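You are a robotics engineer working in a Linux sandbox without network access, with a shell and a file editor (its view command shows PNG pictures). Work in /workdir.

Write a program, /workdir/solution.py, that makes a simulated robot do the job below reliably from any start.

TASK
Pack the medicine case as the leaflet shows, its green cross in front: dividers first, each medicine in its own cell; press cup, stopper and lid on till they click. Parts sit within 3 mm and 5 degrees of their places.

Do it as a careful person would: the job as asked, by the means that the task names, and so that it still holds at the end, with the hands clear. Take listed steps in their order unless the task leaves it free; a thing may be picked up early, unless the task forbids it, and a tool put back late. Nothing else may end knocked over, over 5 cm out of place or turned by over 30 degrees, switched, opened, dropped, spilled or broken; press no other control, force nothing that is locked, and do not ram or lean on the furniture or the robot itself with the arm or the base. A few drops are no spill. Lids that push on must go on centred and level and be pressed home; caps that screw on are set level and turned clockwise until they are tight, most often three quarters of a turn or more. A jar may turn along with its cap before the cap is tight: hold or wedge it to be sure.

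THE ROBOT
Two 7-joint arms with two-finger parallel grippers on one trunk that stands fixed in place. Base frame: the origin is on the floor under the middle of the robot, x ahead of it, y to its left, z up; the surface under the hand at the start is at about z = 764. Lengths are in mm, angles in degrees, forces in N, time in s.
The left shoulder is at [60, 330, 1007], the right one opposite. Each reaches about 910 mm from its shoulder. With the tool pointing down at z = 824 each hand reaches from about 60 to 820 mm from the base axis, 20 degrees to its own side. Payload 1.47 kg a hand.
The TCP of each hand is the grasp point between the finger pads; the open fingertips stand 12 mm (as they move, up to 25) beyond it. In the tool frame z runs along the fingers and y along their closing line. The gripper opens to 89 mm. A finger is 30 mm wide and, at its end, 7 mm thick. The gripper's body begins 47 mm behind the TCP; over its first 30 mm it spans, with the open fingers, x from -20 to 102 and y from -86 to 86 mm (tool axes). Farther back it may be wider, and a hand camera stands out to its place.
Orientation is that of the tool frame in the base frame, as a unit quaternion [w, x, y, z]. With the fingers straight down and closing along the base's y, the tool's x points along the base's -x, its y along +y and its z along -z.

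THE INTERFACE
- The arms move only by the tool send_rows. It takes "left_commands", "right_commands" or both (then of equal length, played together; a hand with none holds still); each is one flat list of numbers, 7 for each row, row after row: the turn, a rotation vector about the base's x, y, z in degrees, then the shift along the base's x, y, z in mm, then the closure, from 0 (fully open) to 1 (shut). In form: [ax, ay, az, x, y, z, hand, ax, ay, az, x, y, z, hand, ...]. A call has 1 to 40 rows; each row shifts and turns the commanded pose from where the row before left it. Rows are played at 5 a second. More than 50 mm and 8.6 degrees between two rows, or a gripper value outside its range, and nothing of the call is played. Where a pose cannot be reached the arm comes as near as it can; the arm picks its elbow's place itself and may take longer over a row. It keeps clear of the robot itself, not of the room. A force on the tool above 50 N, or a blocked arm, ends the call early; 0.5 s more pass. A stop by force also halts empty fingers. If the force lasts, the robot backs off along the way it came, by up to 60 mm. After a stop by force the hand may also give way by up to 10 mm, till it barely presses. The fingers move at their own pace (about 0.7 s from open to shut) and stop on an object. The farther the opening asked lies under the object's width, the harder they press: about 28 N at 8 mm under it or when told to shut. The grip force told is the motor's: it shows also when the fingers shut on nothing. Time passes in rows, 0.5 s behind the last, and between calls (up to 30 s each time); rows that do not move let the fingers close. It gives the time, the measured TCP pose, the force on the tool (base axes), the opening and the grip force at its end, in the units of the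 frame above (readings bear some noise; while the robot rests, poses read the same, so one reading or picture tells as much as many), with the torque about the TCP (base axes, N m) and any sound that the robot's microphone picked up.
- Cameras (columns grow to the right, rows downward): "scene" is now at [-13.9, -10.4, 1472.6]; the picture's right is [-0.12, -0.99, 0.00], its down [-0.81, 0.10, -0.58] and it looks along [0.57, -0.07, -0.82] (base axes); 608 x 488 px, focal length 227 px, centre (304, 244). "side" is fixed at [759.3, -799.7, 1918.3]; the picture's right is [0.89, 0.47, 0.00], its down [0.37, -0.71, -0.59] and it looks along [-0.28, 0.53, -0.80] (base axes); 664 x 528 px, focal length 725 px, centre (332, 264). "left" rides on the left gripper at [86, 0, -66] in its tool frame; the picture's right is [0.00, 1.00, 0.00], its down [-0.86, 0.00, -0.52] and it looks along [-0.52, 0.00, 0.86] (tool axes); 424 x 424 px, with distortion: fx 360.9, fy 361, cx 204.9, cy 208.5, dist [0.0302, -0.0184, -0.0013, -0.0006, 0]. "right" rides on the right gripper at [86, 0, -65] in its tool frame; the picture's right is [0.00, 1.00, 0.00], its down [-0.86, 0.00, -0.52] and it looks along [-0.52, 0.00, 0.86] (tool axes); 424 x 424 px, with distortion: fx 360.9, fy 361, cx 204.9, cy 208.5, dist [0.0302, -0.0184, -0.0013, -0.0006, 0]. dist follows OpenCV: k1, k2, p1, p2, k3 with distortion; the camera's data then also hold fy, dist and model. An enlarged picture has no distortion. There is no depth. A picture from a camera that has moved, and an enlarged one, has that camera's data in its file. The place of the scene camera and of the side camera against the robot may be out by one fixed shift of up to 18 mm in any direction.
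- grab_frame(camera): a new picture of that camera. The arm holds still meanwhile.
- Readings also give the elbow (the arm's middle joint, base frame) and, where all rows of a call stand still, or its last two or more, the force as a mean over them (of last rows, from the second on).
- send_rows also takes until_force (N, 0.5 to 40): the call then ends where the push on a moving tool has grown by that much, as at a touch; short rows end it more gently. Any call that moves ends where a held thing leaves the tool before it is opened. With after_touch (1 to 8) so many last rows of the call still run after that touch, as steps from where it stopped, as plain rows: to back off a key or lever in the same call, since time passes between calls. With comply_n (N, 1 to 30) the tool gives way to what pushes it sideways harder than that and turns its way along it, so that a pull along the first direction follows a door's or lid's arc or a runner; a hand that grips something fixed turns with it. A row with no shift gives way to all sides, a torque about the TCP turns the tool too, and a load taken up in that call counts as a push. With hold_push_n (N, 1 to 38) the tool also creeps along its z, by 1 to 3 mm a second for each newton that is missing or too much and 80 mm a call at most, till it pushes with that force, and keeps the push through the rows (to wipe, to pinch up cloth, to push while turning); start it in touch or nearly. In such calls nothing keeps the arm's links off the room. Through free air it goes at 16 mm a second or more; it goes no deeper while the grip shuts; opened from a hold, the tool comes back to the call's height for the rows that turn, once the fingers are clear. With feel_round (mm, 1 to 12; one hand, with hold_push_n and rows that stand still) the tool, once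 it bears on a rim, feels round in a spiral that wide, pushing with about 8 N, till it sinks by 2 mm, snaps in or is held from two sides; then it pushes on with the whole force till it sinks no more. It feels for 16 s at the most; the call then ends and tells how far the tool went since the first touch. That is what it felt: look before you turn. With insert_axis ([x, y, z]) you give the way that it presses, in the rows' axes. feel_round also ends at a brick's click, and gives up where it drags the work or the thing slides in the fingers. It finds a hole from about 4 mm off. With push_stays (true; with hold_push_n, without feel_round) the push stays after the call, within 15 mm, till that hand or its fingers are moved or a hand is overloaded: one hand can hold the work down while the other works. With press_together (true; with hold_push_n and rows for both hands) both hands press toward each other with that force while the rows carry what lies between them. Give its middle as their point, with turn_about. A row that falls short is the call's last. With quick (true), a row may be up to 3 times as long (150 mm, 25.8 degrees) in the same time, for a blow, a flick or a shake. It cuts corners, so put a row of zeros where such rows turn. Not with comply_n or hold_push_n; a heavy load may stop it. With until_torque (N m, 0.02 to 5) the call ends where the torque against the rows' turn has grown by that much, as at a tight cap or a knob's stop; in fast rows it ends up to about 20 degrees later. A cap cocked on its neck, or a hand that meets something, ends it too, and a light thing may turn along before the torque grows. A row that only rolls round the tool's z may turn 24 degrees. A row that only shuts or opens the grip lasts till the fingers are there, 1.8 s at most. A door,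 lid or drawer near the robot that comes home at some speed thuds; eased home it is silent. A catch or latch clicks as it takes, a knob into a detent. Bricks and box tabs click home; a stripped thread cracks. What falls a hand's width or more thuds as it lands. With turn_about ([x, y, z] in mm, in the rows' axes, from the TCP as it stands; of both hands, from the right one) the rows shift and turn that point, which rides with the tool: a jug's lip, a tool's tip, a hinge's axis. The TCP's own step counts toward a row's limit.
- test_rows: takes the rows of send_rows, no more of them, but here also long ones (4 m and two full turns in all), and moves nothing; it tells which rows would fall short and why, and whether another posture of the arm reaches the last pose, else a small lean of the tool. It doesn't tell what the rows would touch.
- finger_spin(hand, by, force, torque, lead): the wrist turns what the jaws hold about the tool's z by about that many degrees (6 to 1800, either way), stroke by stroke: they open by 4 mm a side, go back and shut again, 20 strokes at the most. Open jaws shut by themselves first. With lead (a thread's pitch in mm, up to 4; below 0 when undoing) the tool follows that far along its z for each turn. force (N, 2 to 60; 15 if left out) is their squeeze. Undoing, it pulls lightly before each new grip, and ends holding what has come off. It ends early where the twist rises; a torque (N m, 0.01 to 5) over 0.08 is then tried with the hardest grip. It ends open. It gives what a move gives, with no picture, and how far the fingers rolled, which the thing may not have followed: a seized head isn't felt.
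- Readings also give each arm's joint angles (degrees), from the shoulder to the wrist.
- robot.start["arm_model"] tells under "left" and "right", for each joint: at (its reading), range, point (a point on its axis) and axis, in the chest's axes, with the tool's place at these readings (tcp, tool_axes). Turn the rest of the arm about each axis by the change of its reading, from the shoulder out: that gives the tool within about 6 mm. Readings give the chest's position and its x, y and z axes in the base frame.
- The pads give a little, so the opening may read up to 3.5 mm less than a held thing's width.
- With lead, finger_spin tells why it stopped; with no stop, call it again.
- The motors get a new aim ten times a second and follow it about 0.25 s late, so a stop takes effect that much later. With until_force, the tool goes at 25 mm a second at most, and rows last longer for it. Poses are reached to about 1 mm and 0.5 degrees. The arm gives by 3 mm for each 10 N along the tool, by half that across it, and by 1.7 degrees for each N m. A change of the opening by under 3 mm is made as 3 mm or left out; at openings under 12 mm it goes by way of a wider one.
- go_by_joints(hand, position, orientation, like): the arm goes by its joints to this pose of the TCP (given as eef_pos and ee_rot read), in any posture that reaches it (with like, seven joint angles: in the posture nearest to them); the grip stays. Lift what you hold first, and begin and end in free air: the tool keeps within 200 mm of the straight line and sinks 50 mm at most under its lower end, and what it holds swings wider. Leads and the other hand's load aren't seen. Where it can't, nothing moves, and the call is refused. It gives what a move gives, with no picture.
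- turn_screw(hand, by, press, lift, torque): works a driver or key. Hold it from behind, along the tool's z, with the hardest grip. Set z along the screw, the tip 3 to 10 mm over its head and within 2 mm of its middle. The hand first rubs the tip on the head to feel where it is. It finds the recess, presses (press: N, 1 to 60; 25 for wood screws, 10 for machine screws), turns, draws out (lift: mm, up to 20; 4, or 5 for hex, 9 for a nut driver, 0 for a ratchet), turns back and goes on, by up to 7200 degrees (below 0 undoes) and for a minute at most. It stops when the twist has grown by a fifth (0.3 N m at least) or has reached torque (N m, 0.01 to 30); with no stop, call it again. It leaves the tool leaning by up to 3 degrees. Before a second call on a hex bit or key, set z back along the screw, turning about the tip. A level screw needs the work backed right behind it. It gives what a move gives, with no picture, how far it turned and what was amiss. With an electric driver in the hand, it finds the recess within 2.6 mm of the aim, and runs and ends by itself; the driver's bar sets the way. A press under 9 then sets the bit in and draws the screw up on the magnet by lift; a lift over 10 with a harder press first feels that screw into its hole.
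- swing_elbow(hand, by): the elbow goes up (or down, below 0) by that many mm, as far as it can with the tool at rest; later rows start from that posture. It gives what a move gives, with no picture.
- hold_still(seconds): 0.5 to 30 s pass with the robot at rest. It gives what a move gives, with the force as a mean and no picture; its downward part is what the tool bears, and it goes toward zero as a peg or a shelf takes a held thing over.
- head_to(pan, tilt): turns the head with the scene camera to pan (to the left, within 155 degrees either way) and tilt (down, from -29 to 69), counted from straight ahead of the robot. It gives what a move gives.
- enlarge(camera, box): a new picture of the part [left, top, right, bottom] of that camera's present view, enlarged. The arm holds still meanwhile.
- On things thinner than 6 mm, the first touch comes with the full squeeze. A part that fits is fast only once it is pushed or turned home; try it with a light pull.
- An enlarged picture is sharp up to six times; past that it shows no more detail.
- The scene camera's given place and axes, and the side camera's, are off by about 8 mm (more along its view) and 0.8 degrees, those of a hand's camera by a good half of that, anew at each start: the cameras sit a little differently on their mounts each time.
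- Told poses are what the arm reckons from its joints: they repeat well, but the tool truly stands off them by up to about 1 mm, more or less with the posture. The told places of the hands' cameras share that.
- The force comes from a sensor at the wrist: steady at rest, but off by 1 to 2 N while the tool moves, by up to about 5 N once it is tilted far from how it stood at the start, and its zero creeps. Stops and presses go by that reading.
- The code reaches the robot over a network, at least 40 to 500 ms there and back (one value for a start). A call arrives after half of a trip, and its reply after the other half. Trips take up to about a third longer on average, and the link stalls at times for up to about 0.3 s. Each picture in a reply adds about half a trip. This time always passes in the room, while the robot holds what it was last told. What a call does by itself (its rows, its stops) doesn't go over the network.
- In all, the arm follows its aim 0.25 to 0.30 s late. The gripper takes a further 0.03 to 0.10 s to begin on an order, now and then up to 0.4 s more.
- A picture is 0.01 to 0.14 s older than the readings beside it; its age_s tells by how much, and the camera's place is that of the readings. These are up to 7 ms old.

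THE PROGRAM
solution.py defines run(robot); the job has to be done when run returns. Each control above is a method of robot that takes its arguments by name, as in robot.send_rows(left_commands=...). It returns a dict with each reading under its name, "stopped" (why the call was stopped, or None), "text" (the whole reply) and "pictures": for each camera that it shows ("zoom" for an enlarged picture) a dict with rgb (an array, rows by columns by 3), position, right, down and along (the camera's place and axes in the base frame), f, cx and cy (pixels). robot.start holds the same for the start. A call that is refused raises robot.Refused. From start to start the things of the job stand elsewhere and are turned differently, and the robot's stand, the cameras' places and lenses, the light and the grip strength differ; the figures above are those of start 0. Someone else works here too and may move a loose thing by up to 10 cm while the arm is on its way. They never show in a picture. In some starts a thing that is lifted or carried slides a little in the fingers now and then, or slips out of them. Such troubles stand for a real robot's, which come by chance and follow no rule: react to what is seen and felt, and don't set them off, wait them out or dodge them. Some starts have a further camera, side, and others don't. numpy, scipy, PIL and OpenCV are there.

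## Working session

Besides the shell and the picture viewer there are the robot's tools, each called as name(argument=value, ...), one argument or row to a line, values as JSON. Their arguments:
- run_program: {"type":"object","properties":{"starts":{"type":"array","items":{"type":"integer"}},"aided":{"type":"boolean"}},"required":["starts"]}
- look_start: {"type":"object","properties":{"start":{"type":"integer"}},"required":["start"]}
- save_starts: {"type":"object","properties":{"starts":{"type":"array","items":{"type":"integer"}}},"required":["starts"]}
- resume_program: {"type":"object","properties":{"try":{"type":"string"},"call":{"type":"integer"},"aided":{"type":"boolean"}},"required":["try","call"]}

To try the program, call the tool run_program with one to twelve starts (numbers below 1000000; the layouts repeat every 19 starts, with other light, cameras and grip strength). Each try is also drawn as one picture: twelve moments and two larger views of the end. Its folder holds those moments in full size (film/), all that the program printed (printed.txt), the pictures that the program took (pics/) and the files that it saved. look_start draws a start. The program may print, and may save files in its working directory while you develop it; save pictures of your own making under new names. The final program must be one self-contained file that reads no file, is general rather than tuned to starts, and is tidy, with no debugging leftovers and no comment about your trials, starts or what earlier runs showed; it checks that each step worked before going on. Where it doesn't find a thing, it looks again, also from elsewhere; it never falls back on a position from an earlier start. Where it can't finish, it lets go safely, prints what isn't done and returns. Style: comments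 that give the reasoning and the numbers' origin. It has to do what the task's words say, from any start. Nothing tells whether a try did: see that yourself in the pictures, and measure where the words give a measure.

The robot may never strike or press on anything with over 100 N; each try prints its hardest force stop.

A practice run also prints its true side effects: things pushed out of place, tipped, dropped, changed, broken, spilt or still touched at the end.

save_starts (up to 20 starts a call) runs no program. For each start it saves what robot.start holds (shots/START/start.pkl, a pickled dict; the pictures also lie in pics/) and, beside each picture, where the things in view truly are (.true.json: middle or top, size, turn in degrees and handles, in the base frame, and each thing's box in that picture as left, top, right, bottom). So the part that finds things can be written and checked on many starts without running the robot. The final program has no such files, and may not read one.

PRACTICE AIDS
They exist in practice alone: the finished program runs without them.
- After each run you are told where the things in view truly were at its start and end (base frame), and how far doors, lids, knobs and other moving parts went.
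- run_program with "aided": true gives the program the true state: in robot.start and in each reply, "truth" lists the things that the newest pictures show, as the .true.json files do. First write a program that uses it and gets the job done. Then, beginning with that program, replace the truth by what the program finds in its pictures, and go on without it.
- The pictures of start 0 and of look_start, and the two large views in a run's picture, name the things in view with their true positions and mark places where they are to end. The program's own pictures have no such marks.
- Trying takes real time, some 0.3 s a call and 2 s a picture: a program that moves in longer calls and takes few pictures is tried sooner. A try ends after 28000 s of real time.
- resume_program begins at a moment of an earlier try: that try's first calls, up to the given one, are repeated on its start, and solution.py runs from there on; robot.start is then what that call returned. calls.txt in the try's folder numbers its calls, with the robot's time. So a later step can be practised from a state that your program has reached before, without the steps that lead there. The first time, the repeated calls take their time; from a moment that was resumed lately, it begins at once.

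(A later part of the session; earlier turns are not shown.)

run_program(
  starts=[147,128,150,155,156,157,158,159,160,161,162,163],
  aided=true,
)

```text
start 147: the program ran to its end; ended at 1250 s after 663 calls; force stops 0; side effects: none; picture: runs/027_start147/film.png
truly, at the start (base frame, mm): long divider middle [685.0, 250.0, 789.0], turned -90.0 degrees; short divider middle [520.0, 170.0, 789.0], turned -90.0 degrees; short divider middle [565.0, 170.0, 789.0], turned -90.0 degrees; short divider middle [610.0, 170.0, 789.0], turned -90.0 degrees; cough syrup bottle middle [476.0, -283.0, 809.0], turned 140.0 degrees; gauze roll middle [562.0, -179.0, 803.0], turned -110.0 degrees; tablet tube middle [591.0, -419.0, 801.0], turned 121.0 degrees; plaster carton middle [552.0, -238.0, 804.0], turned 80.0 degrees; eye drop bottle middle [424.0, -352.0, 781.0], turned 86.0 degrees; saline carton middle [453.0, -130.0, 801.0], turned -97.0 degrees; lotion bottle middle [472.0, -436.0, 810.0], turned -106.0 degrees; balm jar middle [549.0, -347.0, 802.0], turned 60.0 degrees; dosing cup middle [808.0, -290.0, 779.0], turned -132.0 degrees; tube stopper middle [765.0, -190.0, 782.0], turned 21.0 degrees; case lid middle [735.0, -40.0, 814.0], turned -90.0 degrees; medicine case middle [580.0, -40.0, 792.0], turned -90.0 degrees
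truly, at the end (base frame, mm): long divider middle [580.0, -40.0, 793.0], turned -90.0 degrees; short divider middle [579.0, 10.0, 793.0], turned 180.0 degrees; short divider middle [580.0, -41.0, 793.0], turned 180.0 degrees; short divider middle [580.0, -91.0, 793.0], turned 180.0 degrees; cough syrup bottle middle [607.0, 35.0, 813.0], turned 90.0 degrees; gauze roll middle [608.0, -15.0, 807.0], turned -159.0 degrees; tablet tube middle [607.0, -67.0, 805.0], turned 76.0 degrees; plaster carton middle [607.0, -116.0, 808.0], turned 90.0 degrees; eye drop bottle middle [553.0, 37.0, 809.0], turned -101.0 degrees; saline carton middle [553.0, -15.0, 808.0], turned -90.0 degrees; lotion bottle middle [553.0, -66.0, 814.0], turned -88.0 degrees; balm jar middle [553.0, -116.0, 806.0], turned 63.0 degrees; dosing cup middle [607.0, 35.0, 843.0], turned -123.0 degrees; tube stopper middle [607.0, -67.0, 836.0], turned 84.0 degrees; case lid middle [580.0, -40.0, 847.0], turned -90.0 degrees
truly, parts that move: right tool box catch turns from 0 (shut) to 100 (open) degrees: 0 at the start, 0 to 0 on the way, 0 at the end
eye drop bottle: the eye drop bottle is not where it was
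The case is packed and shut.
wall 3335 s, cpu 195 s, 663 calls, 190 pictures

start 128: the program ran to its end; ended at 1311 s after 725 calls; force stops 0; side effects: none; picture: runs/027_start128/film.png
truly, at the start (base frame, mm): long divider middle [685.0, 250.0, 789.0], turned -90.0 degrees; short divider middle [520.0, 170.0, 789.0], turned -90.0 degrees; short divider middle [565.0, 170.0, 789.0], turned -90.0 degrees; short divider middle [610.0, 170.0, 789.0], turned -90.0 degrees; cough syrup bottle middle [476.0, -283.0, 809.0], turned 140.0 degrees; gauze roll middle [562.0, -179.0, 803.0], turned -110.0 degrees; tablet tube middle [591.0, -419.0, 801.0], turned 121.0 degrees; plaster carton middle [552.0, -238.0, 804.0], turned 80.0 degrees; eye drop bottle middle [424.0, -352.0, 781.0], turned 86.0 degrees; saline carton middle [453.0, -130.0, 801.0], turned -97.0 degrees; lotion bottle middle [472.0, -436.0, 810.0], turned -106.0 degrees; balm jar middle [549.0, -347.0, 802.0], turned 60.0 degrees; dosing cup middle [808.0, -290.0, 779.0], turned -132.0 degrees; tube stopper middle [765.0, -190.0, 782.0], turned 21.0 degrees; case lid middle [735.0, -40.0, 814.0], turned -90.0 degrees; medicine case middle [580.0, -40.0, 792.0], turned -90.0 degrees
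truly, at the end (base frame, mm): long divider middle [580.0, -41.0, 793.0], turned -90.0 degrees; short divider middle [580.0, 10.0, 793.0], turned -180.0 degrees; short divider middle [580.0, -41.0, 793.0], turned -180.0 degrees; short divider middle [580.0, -92.0, 793.0], turned -180.0 degrees; cough syrup bottle middle [608.0, 36.0, 813.0], turned 152.0 degrees; gauze roll middle [608.0, -15.0, 807.0], turned -23.0 degrees; tablet tube middle [607.0, -65.0, 805.0], turned 77.0 degrees; plaster carton middle [608.0, -117.0, 808.0], turned 90.0 degrees; eye drop bottle middle [554.0, 34.0, 809.0], turned -164.0 degrees; saline carton middle [553.0, -15.0, 808.0], turned -90.0 degrees; lotion bottle middle [553.0, -67.0, 814.0], turned -88.0 degrees; balm jar middle [553.0, -117.0, 806.0], turned 72.0 degrees; dosing cup middle [608.0, 36.0, 843.0], turned -134.0 degrees; tube stopper middle [607.0, -65.0, 836.0], turned -83.0 degrees; case lid middle [580.0, -41.0, 847.0], turned -90.0 degrees
truly, parts that move: right tool box catch turns from 0 (shut) to 100 (open) degrees: 0 at the start, 0 to 0 on the way, 0 at the end
short divider 1: the left arm stopped: stopped (left hand): the held thing left the tool; the commanded pose is now the measured one
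The case is packed and shut.
wall 3407 s, cpu 270 s, 725 calls, 202 pictures

start 150: the program ran to its end; ended at 1203 s after 705 calls; force stops 0; side effects: none; picture: runs/027_start150/film.png
truly, at the start (base frame, mm): long divider middle [635.0, 350.0, 789.0], turned -90.0 degrees; short divider middle [470.0, 270.0, 789.0], turned -90.0 degrees; short divider middle [515.0, 270.0, 789.0], turned -90.0 degrees; short divider middle [560.0, 270.0, 789.0], turned -90.0 degrees; cough syrup bottle middle [600.0, -352.0, 809.0], turned 72.0 degrees; gauze roll middle [429.0, -289.0, 803.0], turned 62.0 degrees; tablet tube middle [555.0, -282.0, 801.0], turned 136.0 degrees; plaster carton middle [405.0, -89.0, 801.0], turned 127.0 degrees; eye drop bottle middle [494.0, -92.0, 805.0], turned -95.0 degrees; saline carton middle [503.0, -156.0, 804.0], turned -98.0 degrees; lotion bottle middle [526.0, -417.0, 784.0], turned 178.0 degrees; balm jar middle [435.0, -164.0, 802.0], turned 51.0 degrees; dosing cup middle [749.0, -239.0, 782.0], turned 16.0 degrees; tube stopper middle [723.0, -147.0, 782.0], turned 77.0 degrees; case lid middle [685.0, 60.0, 814.0], turned -90.0 degrees; medicine case middle [530.0, 60.0, 792.0], turned -90.0 degrees
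truly, at the end (base frame, mm): long divider middle [531.0, 59.0, 793.0], turned -90.0 degrees; short divider middle [531.0, 59.0, 793.0], turned -180.0 degrees; short divider middle [531.0, 110.0, 793.0], turned -180.0 degrees; short divider middle [531.0, 9.0, 793.0], turned -180.0 degrees; cough syrup bottle middle [558.0, 137.0, 813.0], turned 137.0 degrees; gauze roll middle [558.0, 85.0, 807.0], turned 18.0 degrees; tablet tube middle [559.0, 34.0, 805.0], turned 90.0 degrees; plaster carton middle [558.0, -16.0, 808.0], turned 90.0 degrees; eye drop bottle middle [503.0, 135.0, 809.0], turned -136.0 degrees; saline carton middle [503.0, 84.0, 808.0], turned -90.0 degrees; lotion bottle middle [504.0, 33.0, 814.0], turned -115.0 degrees; balm jar middle [504.0, -17.0, 806.0], turned 54.0 degrees; dosing cup middle [558.0, 137.0, 843.0], turned 29.0 degrees; tube stopper middle [559.0, 34.0, 836.0], turned 16.0 degrees; case lid middle [531.0, 59.0, 847.0], turned -90.0 degrees
truly, parts that move: right tool box catch turns from 0 (shut) to 100 (open) degrees: 0 at the start, 0 to 0 on the way, 0 at the end
short divider 2: the left arm stopped: stopped in row 4 (left hand): the held thing left the tool; the commanded pose is now the measured one
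The case is packed and shut.
wall 3199 s, cpu 248 s, 705 calls, 196 pictures

start 155: the program ran to its end; ended at 1077 s after 648 calls; force stops 0; side effects: none; picture: runs/027_start155/film.png
truly, at the start (base frame, mm): long divider middle [685.0, 400.0, 789.0], turned -90.0 degrees; short divider middle [520.0, 320.0, 789.0], turned -90.0 degrees; short divider middle [565.0, 320.0, 789.0], turned -90.0 degrees; short divider middle [610.0, 320.0, 789.0], turned -90.0 degrees; cough syrup bottle middle [655.0, -183.0, 809.0], turned 166.0 degrees; gauze roll middle [479.0, -193.0, 803.0], turned -81.0 degrees; tablet tube middle [486.0, -22.0, 801.0], turned 127.0 degrees; plaster carton middle [500.0, -270.0, 804.0], turned 123.0 degrees; eye drop bottle middle [718.0, -295.0, 805.0], turned -169.0 degrees; saline carton middle [608.0, -278.0, 804.0], turned 42.0 degrees; lotion bottle middle [562.0, -146.0, 810.0], turned -16.0 degrees; balm jar middle [568.0, -61.0, 802.0], turned 0.0 degrees; dosing cup middle [796.0, -168.0, 782.0], turned 17.0 degrees; tube stopper middle [692.0, -92.0, 782.0], turned 166.0 degrees; case lid middle [735.0, 110.0, 814.0], turned -90.0 degrees; yellow t-shirt middle [562.0, -700.0, 786.0], its own corners (two of the hem, then the upper outer ends) [[511.0, -723.0, 767.0], [566.0, -694.0, 766.0], [594.0, -762.0, 765.0], [518.0, -585.0, 765.0]], the middle of its top edge [607.0, -665.0, 766.0], 22% lying open
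truly, at the end (base frame, mm): long divider middle [581.0, 110.0, 793.0], turned -90.0 degrees; short divider middle [582.0, 110.0, 793.0], turned -180.0 degrees; short divider middle [582.0, 161.0, 793.0], turned -180.0 degrees; short divider middle [582.0, 59.0, 793.0], turned -180.0 degrees; cough syrup bottle middle [609.0, 187.0, 813.0], turned -118.0 degrees; gauze roll middle [609.0, 136.0, 807.0], turned -9.0 degrees; tablet tube middle [609.0, 86.0, 805.0], turned -149.0 degrees; plaster carton middle [608.0, 35.0, 808.0], turned 89.0 degrees; eye drop bottle middle [554.0, 186.0, 809.0], turned -97.0 degrees; saline carton middle [554.0, 137.0, 808.0], turned -91.0 degrees; lotion bottle middle [554.0, 85.0, 814.0], turned -6.0 degrees; balm jar middle [555.0, 35.0, 806.0], turned 4.0 degrees; dosing cup middle [609.0, 187.0, 843.0], turned 50.0 degrees; tube stopper middle [609.0, 86.0, 836.0], turned -131.0 degrees; case lid middle [581.0, 110.0, 847.0], turned -90.0 degrees; yellow t-shirt middle [562.0, -700.0, 786.0], its own corners (two of the hem, then the upper outer ends) [[511.0, -723.0, 767.0], [566.0, -694.0, 766.0], [594.0, -762.0, 765.0], [518.0, -585.0, 765.0]], the middle of its top edge [607.0, -665.0, 766.0], 22% lying open
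truly, parts that move: right tool box catch turns from 0 (shut) to 100 (open) degrees: 0 at the start, 0 to 0 on the way, 0 at the end
saline: the saline has slid too far in the fingers
The case is packed and shut.
wall 2940 s, cpu 186 s, 648 calls, 174 pictures

start 156: the program ran to its end; ended at 1004 s after 641 calls; force stops 0; side effects: none; picture: runs/027_start156/film.png
truly, at the start (base frame, mm): long divider middle [635.0, 350.0, 789.0], turned -90.0 degrees; short divider middle [470.0, 270.0, 789.0], turned -90.0 degrees; short divider middle [515.0, 270.0, 789.0], turned -90.0 degrees; short divider middle [560.0, 270.0, 789.0], turned -90.0 degrees; cough syrup bottle middle [484.0, -88.0, 809.0], turned 46.0 degrees; gauze roll middle [614.0, -178.0, 803.0], turned -145.0 degrees; tablet tube middle [428.0, -283.0, 801.0], turned 115.0 degrees; plaster carton middle [438.0, -171.0, 804.0], turned -92.0 degrees; eye drop bottle middle [495.0, -245.0, 805.0], turned -90.0 degrees; saline carton middle [559.0, -113.0, 804.0], turned -4.0 degrees; lotion bottle middle [557.0, -264.0, 810.0], turned -65.0 degrees; balm jar middle [495.0, -175.0, 802.0], turned -90.0 degrees; dosing cup middle [686.0, -217.0, 782.0], turned 52.0 degrees; tube stopper middle [688.0, -286.0, 782.0], turned -91.0 degrees; case lid middle [685.0, 60.0, 814.0], turned -90.0 degrees; medicine case middle [530.0, 60.0, 792.0], turned -90.0 degrees
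truly, at the end (base frame, mm): long divider middle [532.0, 59.0, 793.0], turned -90.0 degrees; short divider middle [532.0, 59.0, 793.0], turned 180.0 degrees; short divider middle [532.0, 110.0, 793.0], turned 180.0 degrees; short divider middle [532.0, 8.0, 793.0], turned 180.0 degrees; cough syrup bottle middle [560.0, 136.0, 813.0], turned 113.0 degrees; gauze roll middle [559.0, 85.0, 807.0], turned 161.0 degrees; tablet tube middle [559.0, 34.0, 805.0], turned 46.0 degrees; plaster carton middle [560.0, -15.0, 808.0], turned -90.0 degrees; eye drop bottle middle [506.0, 135.0, 809.0], turned -125.0 degrees; saline carton middle [505.0, 85.0, 808.0], turned 89.0 degrees; lotion bottle middle [505.0, 34.0, 814.0], turned -54.0 degrees; balm jar middle [505.0, -17.0, 806.0], turned -89.0 degrees; dosing cup middle [560.0, 136.0, 843.0], turned 58.0 degrees; tube stopper middle [559.0, 34.0, 836.0], turned -152.0 degrees; case lid middle [531.0, 59.0, 848.0], turned -90.0 degrees
truly, parts that move: right tool box catch turns from 0 (shut) to 100 (open) degrees: 0 at the start, 0 to 0 on the way, 0 at the end
The case is packed and shut.
wall 2774 s, cpu 193 s, 641 calls, 182 pictures

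start 157: the program ran to its end; ended at 989 s after 603 calls; force stops 0; side effects: none; picture: runs/027_start157/film.png
truly, at the start (base frame, mm): long divider middle [535.0, 200.0, 789.0], turned -90.0 degrees; short divider middle [370.0, 120.0, 789.0], turned -90.0 degrees; short divider middle [415.0, 120.0, 789.0], turned -90.0 degrees; short divider middle [460.0, 120.0, 789.0], turned -90.0 degrees; cough syrup bottle middle [448.0, -507.0, 809.0], turned 171.0 degrees; gauze roll middle [333.0, -382.0, 803.0], turned 43.0 degrees; tablet tube middle [485.0, -395.0, 801.0], turned -90.0 degrees; plaster carton middle [308.0, -213.0, 802.0], turned -117.0 degrees; eye drop bottle middle [357.0, -443.0, 805.0], turned -69.0 degrees; saline carton middle [424.0, -254.0, 804.0], turned -176.0 degrees; lotion bottle middle [348.0, -575.0, 784.0], turned 3.0 degrees; balm jar middle [334.0, -276.0, 802.0], turned -113.0 degrees; dosing cup middle [552.0, -348.0, 782.0], turned 1.0 degrees; tube stopper middle [657.0, -383.0, 780.0], turned -80.0 degrees; case lid middle [585.0, -90.0, 814.0], turned -90.0 degrees; medicine case middle [430.0, -90.0, 792.0], turned -90.0 degrees
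truly, at the end (base frame, mm): long divider middle [431.0, -90.0, 793.0], turned 90.0 degrees; short divider middle [432.0, -39.0, 793.0], turned -180.0 degrees; short divider middle [431.0, -90.0, 793.0], turned -180.0 degrees; short divider middle [432.0, -141.0, 793.0], turned -180.0 degrees; cough syrup bottle middle [458.0, -14.0, 813.0], turned 135.0 degrees; gauze roll middle [459.0, -65.0, 807.0], turned 170.0 degrees; tablet tube middle [459.0, -115.0, 805.0], turned -134.0 degrees; plaster carton middle [459.0, -167.0, 808.0], turned -90.0 degrees; eye drop bottle middle [405.0, -14.0, 809.0], turned 67.0 degrees; saline carton middle [404.0, -63.0, 808.0], turned -89.0 degrees; lotion bottle middle [404.0, -116.0, 814.0], turned 15.0 degrees; balm jar middle [404.0, -167.0, 806.0], turned -113.0 degrees; dosing cup middle [458.0, -14.0, 843.0], turned 17.0 degrees; tube stopper middle [459.0, -115.0, 836.0], turned -123.0 degrees; case lid middle [431.0, -90.0, 848.0], turned -90.0 degrees
truly, parts that move: right tool box catch turns from 0 (shut) to 100 (open) degrees: 0 at the start, 0 to 0 on the way, 0 at the end
The case is packed and shut.
wall 2734 s, cpu 204 s, 603 calls, 174 pictures

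start 158: the program ran to its end; ended at 1157 s after 722 calls; force stops 0; side effects: none; picture: runs/027_start158/film.png
truly, at the start (base frame, mm): long divider middle [685.0, 350.0, 789.0], turned -90.0 degrees; short divider middle [520.0, 270.0, 789.0], turned -90.0 degrees; short divider middle [565.0, 270.0, 789.0], turned -90.0 degrees; short divider middle [610.0, 270.0, 789.0], turned -90.0 degrees; cough syrup bottle middle [574.0, -159.0, 809.0], turned 105.0 degrees; gauze roll middle [488.0, -289.0, 803.0], turned -172.0 degrees; tablet tube middle [605.0, -251.0, 801.0], turned 80.0 degrees; plaster carton middle [668.0, -115.0, 804.0], turned -112.0 degrees; eye drop bottle middle [481.0, -204.0, 805.0], turned 59.0 degrees; saline carton middle [458.0, -54.0, 802.0], turned 140.0 degrees; lotion bottle middle [549.0, -418.0, 784.0], turned -178.0 degrees; balm jar middle [649.0, -181.0, 802.0], turned 147.0 degrees; dosing cup middle [761.0, -204.0, 782.0], turned -8.0 degrees; tube stopper middle [772.0, -100.0, 782.0], turned -165.0 degrees; case lid middle [735.0, 60.0, 814.0], turned -90.0 degrees; medicine case middle [580.0, 60.0, 792.0], turned -90.0 degrees
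truly, at the end (base frame, mm): long divider middle [581.0, 60.0, 793.0], turned -90.0 degrees; short divider middle [581.0, 110.0, 793.0], turned -180.0 degrees; short divider middle [581.0, 60.0, 793.0], turned -180.0 degrees; short divider middle [581.0, 9.0, 793.0], turned 180.0 degrees; cough syrup bottle middle [608.0, 137.0, 813.0], turned 177.0 degrees; gauze roll middle [609.0, 85.0, 807.0], turned -101.0 degrees; tablet tube middle [608.0, 35.0, 805.0], turned 7.0 degrees; plaster carton middle [607.0, -15.0, 808.0], turned -91.0 degrees; eye drop bottle middle [554.0, 136.0, 809.0], turned 14.0 degrees; saline carton middle [554.0, 86.0, 808.0], turned 89.0 degrees; lotion bottle middle [554.0, 35.0, 814.0], turned 89.0 degrees; balm jar middle [554.0, -16.0, 806.0], turned 147.0 degrees; dosing cup middle [608.0, 137.0, 843.0], turned 15.0 degrees; tube stopper middle [608.0, 35.0, 836.0], turned -132.0 degrees; case lid middle [581.0, 60.0, 847.0], turned -90.0 degrees
truly, parts that move: right tool box catch turns from 0 (shut) to 100 (open) degrees: 0 at the start, 0 to 0 on the way, 0 at the end
cup: the fingers did not get hold of the cup
The case is packed and shut.
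wall 3116 s, cpu 207 s, 722 calls, 192 pictures

start 159: the program ran to its end; ended at 975 s after 582 calls; force stops 0; side effects: none; picture: runs/027_start159/film.png
truly, at the start (base frame, mm): long divider middle [585.0, 350.0, 789.0], turned -90.0 degrees; short divider middle [420.0, 270.0, 789.0], turned -90.0 degrees; short divider middle [465.0, 270.0, 789.0], turned -90.0 degrees; short divider middle [510.0, 270.0, 789.0], turned -90.0 degrees; cough syrup bottle middle [558.0, -319.0, 809.0], turned 67.0 degrees; gauze roll middle [386.0, -36.0, 803.0], turned -79.0 degrees; tablet tube middle [469.0, -357.0, 801.0], turned -143.0 degrees; plaster carton middle [388.0, -261.0, 804.0], turned -110.0 degrees; eye drop bottle middle [515.0, -125.0, 805.0], turned -169.0 degrees; saline carton middle [545.0, -240.0, 804.0], turned -168.0 degrees; lotion bottle middle [381.0, -114.0, 810.0], turned 30.0 degrees; balm jar middle [458.0, -279.0, 802.0], turned 82.0 degrees; dosing cup middle [706.0, -204.0, 780.0], turned -58.0 degrees; tube stopper middle [697.0, -115.0, 782.0], turned 45.0 degrees; case lid middle [635.0, 60.0, 814.0], turned -90.0 degrees; medicine case middle [480.0, 60.0, 792.0], turned -90.0 degrees
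truly, at the end (base frame, mm): long divider middle [481.0, 58.0, 793.0], turned -90.0 degrees; short divider middle [481.0, 59.0, 793.0], turned -180.0 degrees; short divider middle [481.0, 109.0, 793.0], turned -180.0 degrees; short divider middle [481.0, 8.0, 793.0], turned -180.0 degrees; cough syrup bottle middle [508.0, 135.0, 813.0], turned 14.0 degrees; gauze roll middle [508.0, 84.0, 807.0], turned -139.0 degrees; tablet tube middle [508.0, 33.0, 805.0], turned 168.0 degrees; plaster carton middle [508.0, -16.0, 808.0], turned -90.0 degrees; eye drop bottle middle [454.0, 135.0, 809.0], turned 146.0 degrees; saline carton middle [454.0, 85.0, 808.0], turned 89.0 degrees; lotion bottle middle [454.0, 34.0, 814.0], turned 36.0 degrees; balm jar middle [454.0, -17.0, 806.0], turned 97.0 degrees; dosing cup middle [508.0, 135.0, 843.0], turned -58.0 degrees; tube stopper middle [508.0, 33.0, 836.0], turned -15.0 degrees; case lid middle [481.0, 59.0, 847.0], turned -90.0 degrees; yellow t-shirt middle [462.0, -750.0, 786.0], its own corners (two of the hem, then the upper outer ends) [[411.0, -773.0, 767.0], [466.0, -744.0, 766.0], [494.0, -812.0, 765.0], [418.0, -635.0, 765.0]], the middle of its top edge [507.0, -715.0, 766.0], 22% lying open
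truly, parts that move: right tool box catch turns from 0 (shut) to 100 (open) degrees: 0 at the start, 0 to 0 on the way, 0 at the end
The case is packed and shut.
wall 2762 s, cpu 200 s, 582 calls, 173 pictures

start 160: the program ran to its end; ended at 1098 s after 576 calls; force stops 0; side effects: none; picture: runs/027_start160/film.png
truly, at the start (base frame, mm): long divider middle [535.0, 250.0, 789.0], turned -90.0 degrees; short divider middle [370.0, 170.0, 789.0], turned -90.0 degrees; short divider middle [415.0, 170.0, 789.0], turned -90.0 degrees; short divider middle [460.0, 170.0, 789.0], turned -90.0 degrees; cough syrup bottle middle [323.0, -242.0, 809.0], turned -80.0 degrees; gauze roll middle [355.0, -180.0, 803.0], turned -100.0 degrees; tablet tube middle [616.0, -445.0, 801.0], turned 58.0 degrees; plaster carton middle [423.0, -185.0, 804.0], turned -124.0 degrees; eye drop bottle middle [339.0, -305.0, 805.0], turned -25.0 degrees; saline carton middle [460.0, -298.0, 804.0], turned -44.0 degrees; lotion bottle middle [355.0, -452.0, 810.0], turned -99.0 degrees; balm jar middle [511.0, -421.0, 802.0], turned 56.0 degrees; dosing cup middle [686.0, -326.0, 774.0], turned -107.0 degrees; tube stopper middle [642.0, -226.0, 782.0], turned 171.0 degrees; case lid middle [585.0, -40.0, 814.0], turned -90.0 degrees; medicine case middle [430.0, -40.0, 792.0], turned -90.0 degrees
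truly, at the end (base frame, mm): long divider middle [430.0, -40.0, 793.0], turned 90.0 degrees; short divider middle [430.0, 10.0, 793.0], turned -180.0 degrees; short divider middle [430.0, -40.0, 793.0], turned -180.0 degrees; short divider middle [430.0, -91.0, 793.0], turned -180.0 degrees; cough syrup bottle middle [457.0, 36.0, 813.0], turned -150.0 degrees; gauze roll middle [457.0, -14.0, 807.0], turned -154.0 degrees; tablet tube middle [457.0, -65.0, 805.0], turned 5.0 degrees; plaster carton middle [457.0, -116.0, 808.0], turned -90.0 degrees; eye drop bottle middle [403.0, 37.0, 809.0], turned 107.0 degrees; saline carton middle [403.0, -14.0, 808.0], turned -90.0 degrees; lotion bottle middle [403.0, -66.0, 814.0], turned -80.0 degrees; balm jar middle [403.0, -116.0, 806.0], turned 72.0 degrees; dosing cup middle [457.0, 36.0, 843.0], turned -103.0 degrees; tube stopper middle [457.0, -65.0, 836.0], turned 111.0 degrees; case lid middle [430.0, -40.0, 847.0], turned -90.0 degrees
truly, parts that move: right tool box catch turns from 0 (shut) to 100 (open) degrees: 0 at the start, 0 to 0 on the way, 0 at the end
saline: the right arm stopped: stopped (right hand): the held thing left the tool; the commanded pose is now the measured one
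The case is packed and shut.
wall 2998 s, cpu 208 s, 576 calls, 173 pictures

start 161: the program ran to its end; ended at 1039 s after 626 calls; force stops 0; side effects: none; picture: runs/027_start161/film.png
truly, at the start (base frame, mm): long divider middle [585.0, 250.0, 789.0], turned -90.0 degrees; short divider middle [420.0, 170.0, 789.0], turned -90.0 degrees; short divider middle [465.0, 170.0, 789.0], turned -90.0 degrees; short divider middle [510.0, 170.0, 789.0], turned -90.0 degrees; cough syrup bottle middle [397.0, -527.0, 784.0], turned -2.0 degrees; gauze roll middle [516.0, -190.0, 803.0], turned -135.0 degrees; tablet tube middle [447.0, -236.0, 801.0], turned 114.0 degrees; plaster carton middle [471.0, -312.0, 804.0], turned -13.0 degrees; eye drop bottle middle [465.0, -425.0, 805.0], turned -114.0 degrees; saline carton middle [382.0, -154.0, 804.0], turned -161.0 degrees; lotion bottle middle [374.0, -351.0, 810.0], turned -112.0 degrees; balm jar middle [382.0, -240.0, 802.0], turned 111.0 degrees; dosing cup middle [609.0, -372.0, 782.0], turned -72.0 degrees; tube stopper middle [745.0, -327.0, 774.0], turned -46.0 degrees; case lid middle [635.0, -40.0, 814.0], turned -90.0 degrees; medicine case middle [480.0, -40.0, 792.0], turned -90.0 degrees
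truly, at the end (base frame, mm): long divider middle [481.0, -41.0, 793.0], turned -90.0 degrees; short divider middle [481.0, 10.0, 793.0], turned -180.0 degrees; short divider middle [481.0, -41.0, 793.0], turned -180.0 degrees; short divider middle [481.0, -91.0, 793.0], turned -180.0 degrees; cough syrup bottle middle [508.0, 36.0, 813.0], turned -101.0 degrees; gauze roll middle [509.0, -15.0, 807.0], turned 170.0 degrees; tablet tube middle [510.0, -66.0, 805.0], turned 54.0 degrees; plaster carton middle [508.0, -116.0, 808.0], turned 90.0 degrees; eye drop bottle middle [455.0, 36.0, 809.0], turned -148.0 degrees; saline carton middle [454.0, -14.0, 808.0], turned -90.0 degrees; lotion bottle middle [454.0, -66.0, 814.0], turned -109.0 degrees; balm jar middle [454.0, -117.0, 806.0], turned 118.0 degrees; dosing cup middle [508.0, 36.0, 843.0], turned -67.0 degrees; tube stopper middle [510.0, -66.0, 836.0], turned -106.0 degrees; case lid middle [481.0, -40.0, 848.0], turned -90.0 degrees
truly, parts that move: right tool box catch turns from 0 (shut) to 100 (open) degrees: 0 at the start, 0 to 0 on the way, 0 at the end
The case is packed and shut.
wall 2858 s, cpu 205 s, 626 calls, 181 pictures

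start 162: the program ran to its end; ended at 1240 s after 688 calls; force stops 0; side effects: none; picture: runs/027_start162/film.png
truly, at the start (base frame, mm): long divider middle [535.0, 200.0, 789.0], turned -90.0 degrees; short divider middle [370.0, 120.0, 789.0], turned -90.0 degrees; short divider middle [415.0, 120.0, 789.0], turned -90.0 degrees; short divider middle [460.0, 120.0, 789.0], turned -90.0 degrees; cough syrup bottle middle [352.0, -273.0, 809.0], turned -52.0 degrees; gauze roll middle [337.0, -207.0, 803.0], turned -16.0 degrees; tablet tube middle [338.0, -439.0, 801.0], turned 69.0 degrees; plaster carton middle [499.0, -317.0, 804.0], turned -21.0 degrees; eye drop bottle middle [403.0, -564.0, 781.0], turned -2.0 degrees; saline carton middle [453.0, -239.0, 804.0], turned 122.0 degrees; lotion bottle middle [621.0, -493.0, 810.0], turned 27.0 degrees; balm jar middle [372.0, -346.0, 802.0], turned -38.0 degrees; dosing cup middle [685.0, -370.0, 774.0], turned -117.0 degrees; tube stopper middle [535.0, -240.0, 782.0], turned -46.0 degrees; case lid middle [585.0, -90.0, 814.0], turned -90.0 degrees; medicine case middle [430.0, -90.0, 792.0], turned -90.0 degrees
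truly, at the end (base frame, mm): long divider middle [431.0, -90.0, 793.0], turned -90.0 degrees; short divider middle [430.0, -39.0, 793.0], turned -180.0 degrees; short divider middle [431.0, -90.0, 793.0], turned -180.0 degrees; short divider middle [431.0, -141.0, 793.0], turned -180.0 degrees; cough syrup bottle middle [458.0, -13.0, 813.0], turned -112.0 degrees; gauze roll middle [458.0, -64.0, 807.0], turned 109.0 degrees; tablet tube middle [459.0, -115.0, 805.0], turned 10.0 degrees; plaster carton middle [458.0, -165.0, 808.0], turned 90.0 degrees; eye drop bottle middle [404.0, -14.0, 809.0], turned -34.0 degrees; saline carton middle [403.0, -65.0, 808.0], turned 90.0 degrees; lotion bottle middle [404.0, -116.0, 814.0], turned 53.0 degrees; balm jar middle [404.0, -166.0, 806.0], turned -47.0 degrees; dosing cup middle [458.0, -13.0, 843.0], turned -118.0 degrees; tube stopper middle [459.0, -115.0, 836.0], turned -49.0 degrees; case lid middle [431.0, -90.0, 848.0], turned -90.0 degrees
truly, parts that move: right tool box catch turns from 0 (shut) to 100 (open) degrees: 0 at the start, 0 to 0 on the way, 0 at the end
long divider: the left arm stopped: stopped in row 4 (left hand): the held thing left the tool; the commanded pose is now the measured one
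short divider 3: the left arm stopped: stopped in row 4 (left hand): the held thing left the tool; the commanded pose is now the measured one
The case is packed and shut.
wall 3206 s, cpu 291 s, 688 calls, 202 pictures

start 163: the program ran to its end; ended at 1510 s after 724 calls; force stops 0; side effects: none; picture: runs/027_start163/film.png
truly, at the start (base frame, mm): long divider middle [535.0, 300.0, 789.0], turned -90.0 degrees; short divider middle [370.0, 220.0, 789.0], turned -90.0 degrees; short divider middle [415.0, 220.0, 789.0], turned -90.0 degrees; short divider middle [460.0, 220.0, 789.0], turned -90.0 degrees; cough syrup bottle middle [588.0, -399.0, 809.0], turned -179.0 degrees; gauze roll middle [331.0, -174.0, 803.0], turned -59.0 degrees; tablet tube middle [492.0, -328.0, 801.0], turned 94.0 degrees; plaster carton middle [331.0, -82.0, 804.0], turned 82.0 degrees; eye drop bottle middle [403.0, -395.0, 805.0], turned 179.0 degrees; saline carton middle [497.0, -227.0, 804.0], turned -77.0 degrees; lotion bottle middle [395.0, -138.0, 810.0], turned 8.0 degrees; balm jar middle [425.0, -236.0, 802.0], turned 34.0 degrees; dosing cup middle [578.0, -169.0, 782.0], turned 83.0 degrees; tube stopper middle [699.0, -239.0, 774.0], turned -45.0 degrees; case lid middle [585.0, 10.0, 814.0], turned -90.0 degrees; medicine case middle [430.0, 10.0, 792.0], turned -90.0 degrees
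truly, at the end (base frame, mm): long divider middle [431.0, 9.0, 793.0], turned -90.0 degrees; short divider middle [431.0, 9.0, 793.0], turned -180.0 degrees; short divider middle [431.0, 60.0, 793.0], turned -180.0 degrees; short divider middle [431.0, -42.0, 793.0], turned -180.0 degrees; cough syrup bottle middle [458.0, 87.0, 813.0], turned 131.0 degrees; gauze roll middle [458.0, 34.0, 807.0], turned 64.0 degrees; tablet tube middle [458.0, -16.0, 805.0], turned 34.0 degrees; plaster carton middle [458.0, -66.0, 808.0], turned 90.0 degrees; eye drop bottle middle [403.0, 85.0, 809.0], turned 133.0 degrees; saline carton middle [404.0, 36.0, 808.0], turned -90.0 degrees; lotion bottle middle [404.0, -16.0, 814.0], turned 8.0 degrees; balm jar middle [404.0, -67.0, 806.0], turned 39.0 degrees; dosing cup middle [458.0, 87.0, 843.0], turned 90.0 degrees; tube stopper middle [458.0, -16.0, 836.0], turned -104.0 degrees; case lid middle [431.0, 10.0, 848.0], turned -90.0 degrees
truly, parts that move: right tool box catch turns from 0 (shut) to 100 (open) degrees: 0 at the start, 0 to 0 on the way, 0 at the end
long divider: the left arm stopped: stopped (left hand): the held thing left the tool; the commanded pose is now the measured one
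long divider: the fingers did not get hold of the long divider
saline: the right arm stopped: stopped in row 3 (right hand): the held thing left the tool; the commanded pose is now the measured one
The case is packed and shut.
wall 3758 s, cpu 403 s, 724 calls, 205 pictures
```

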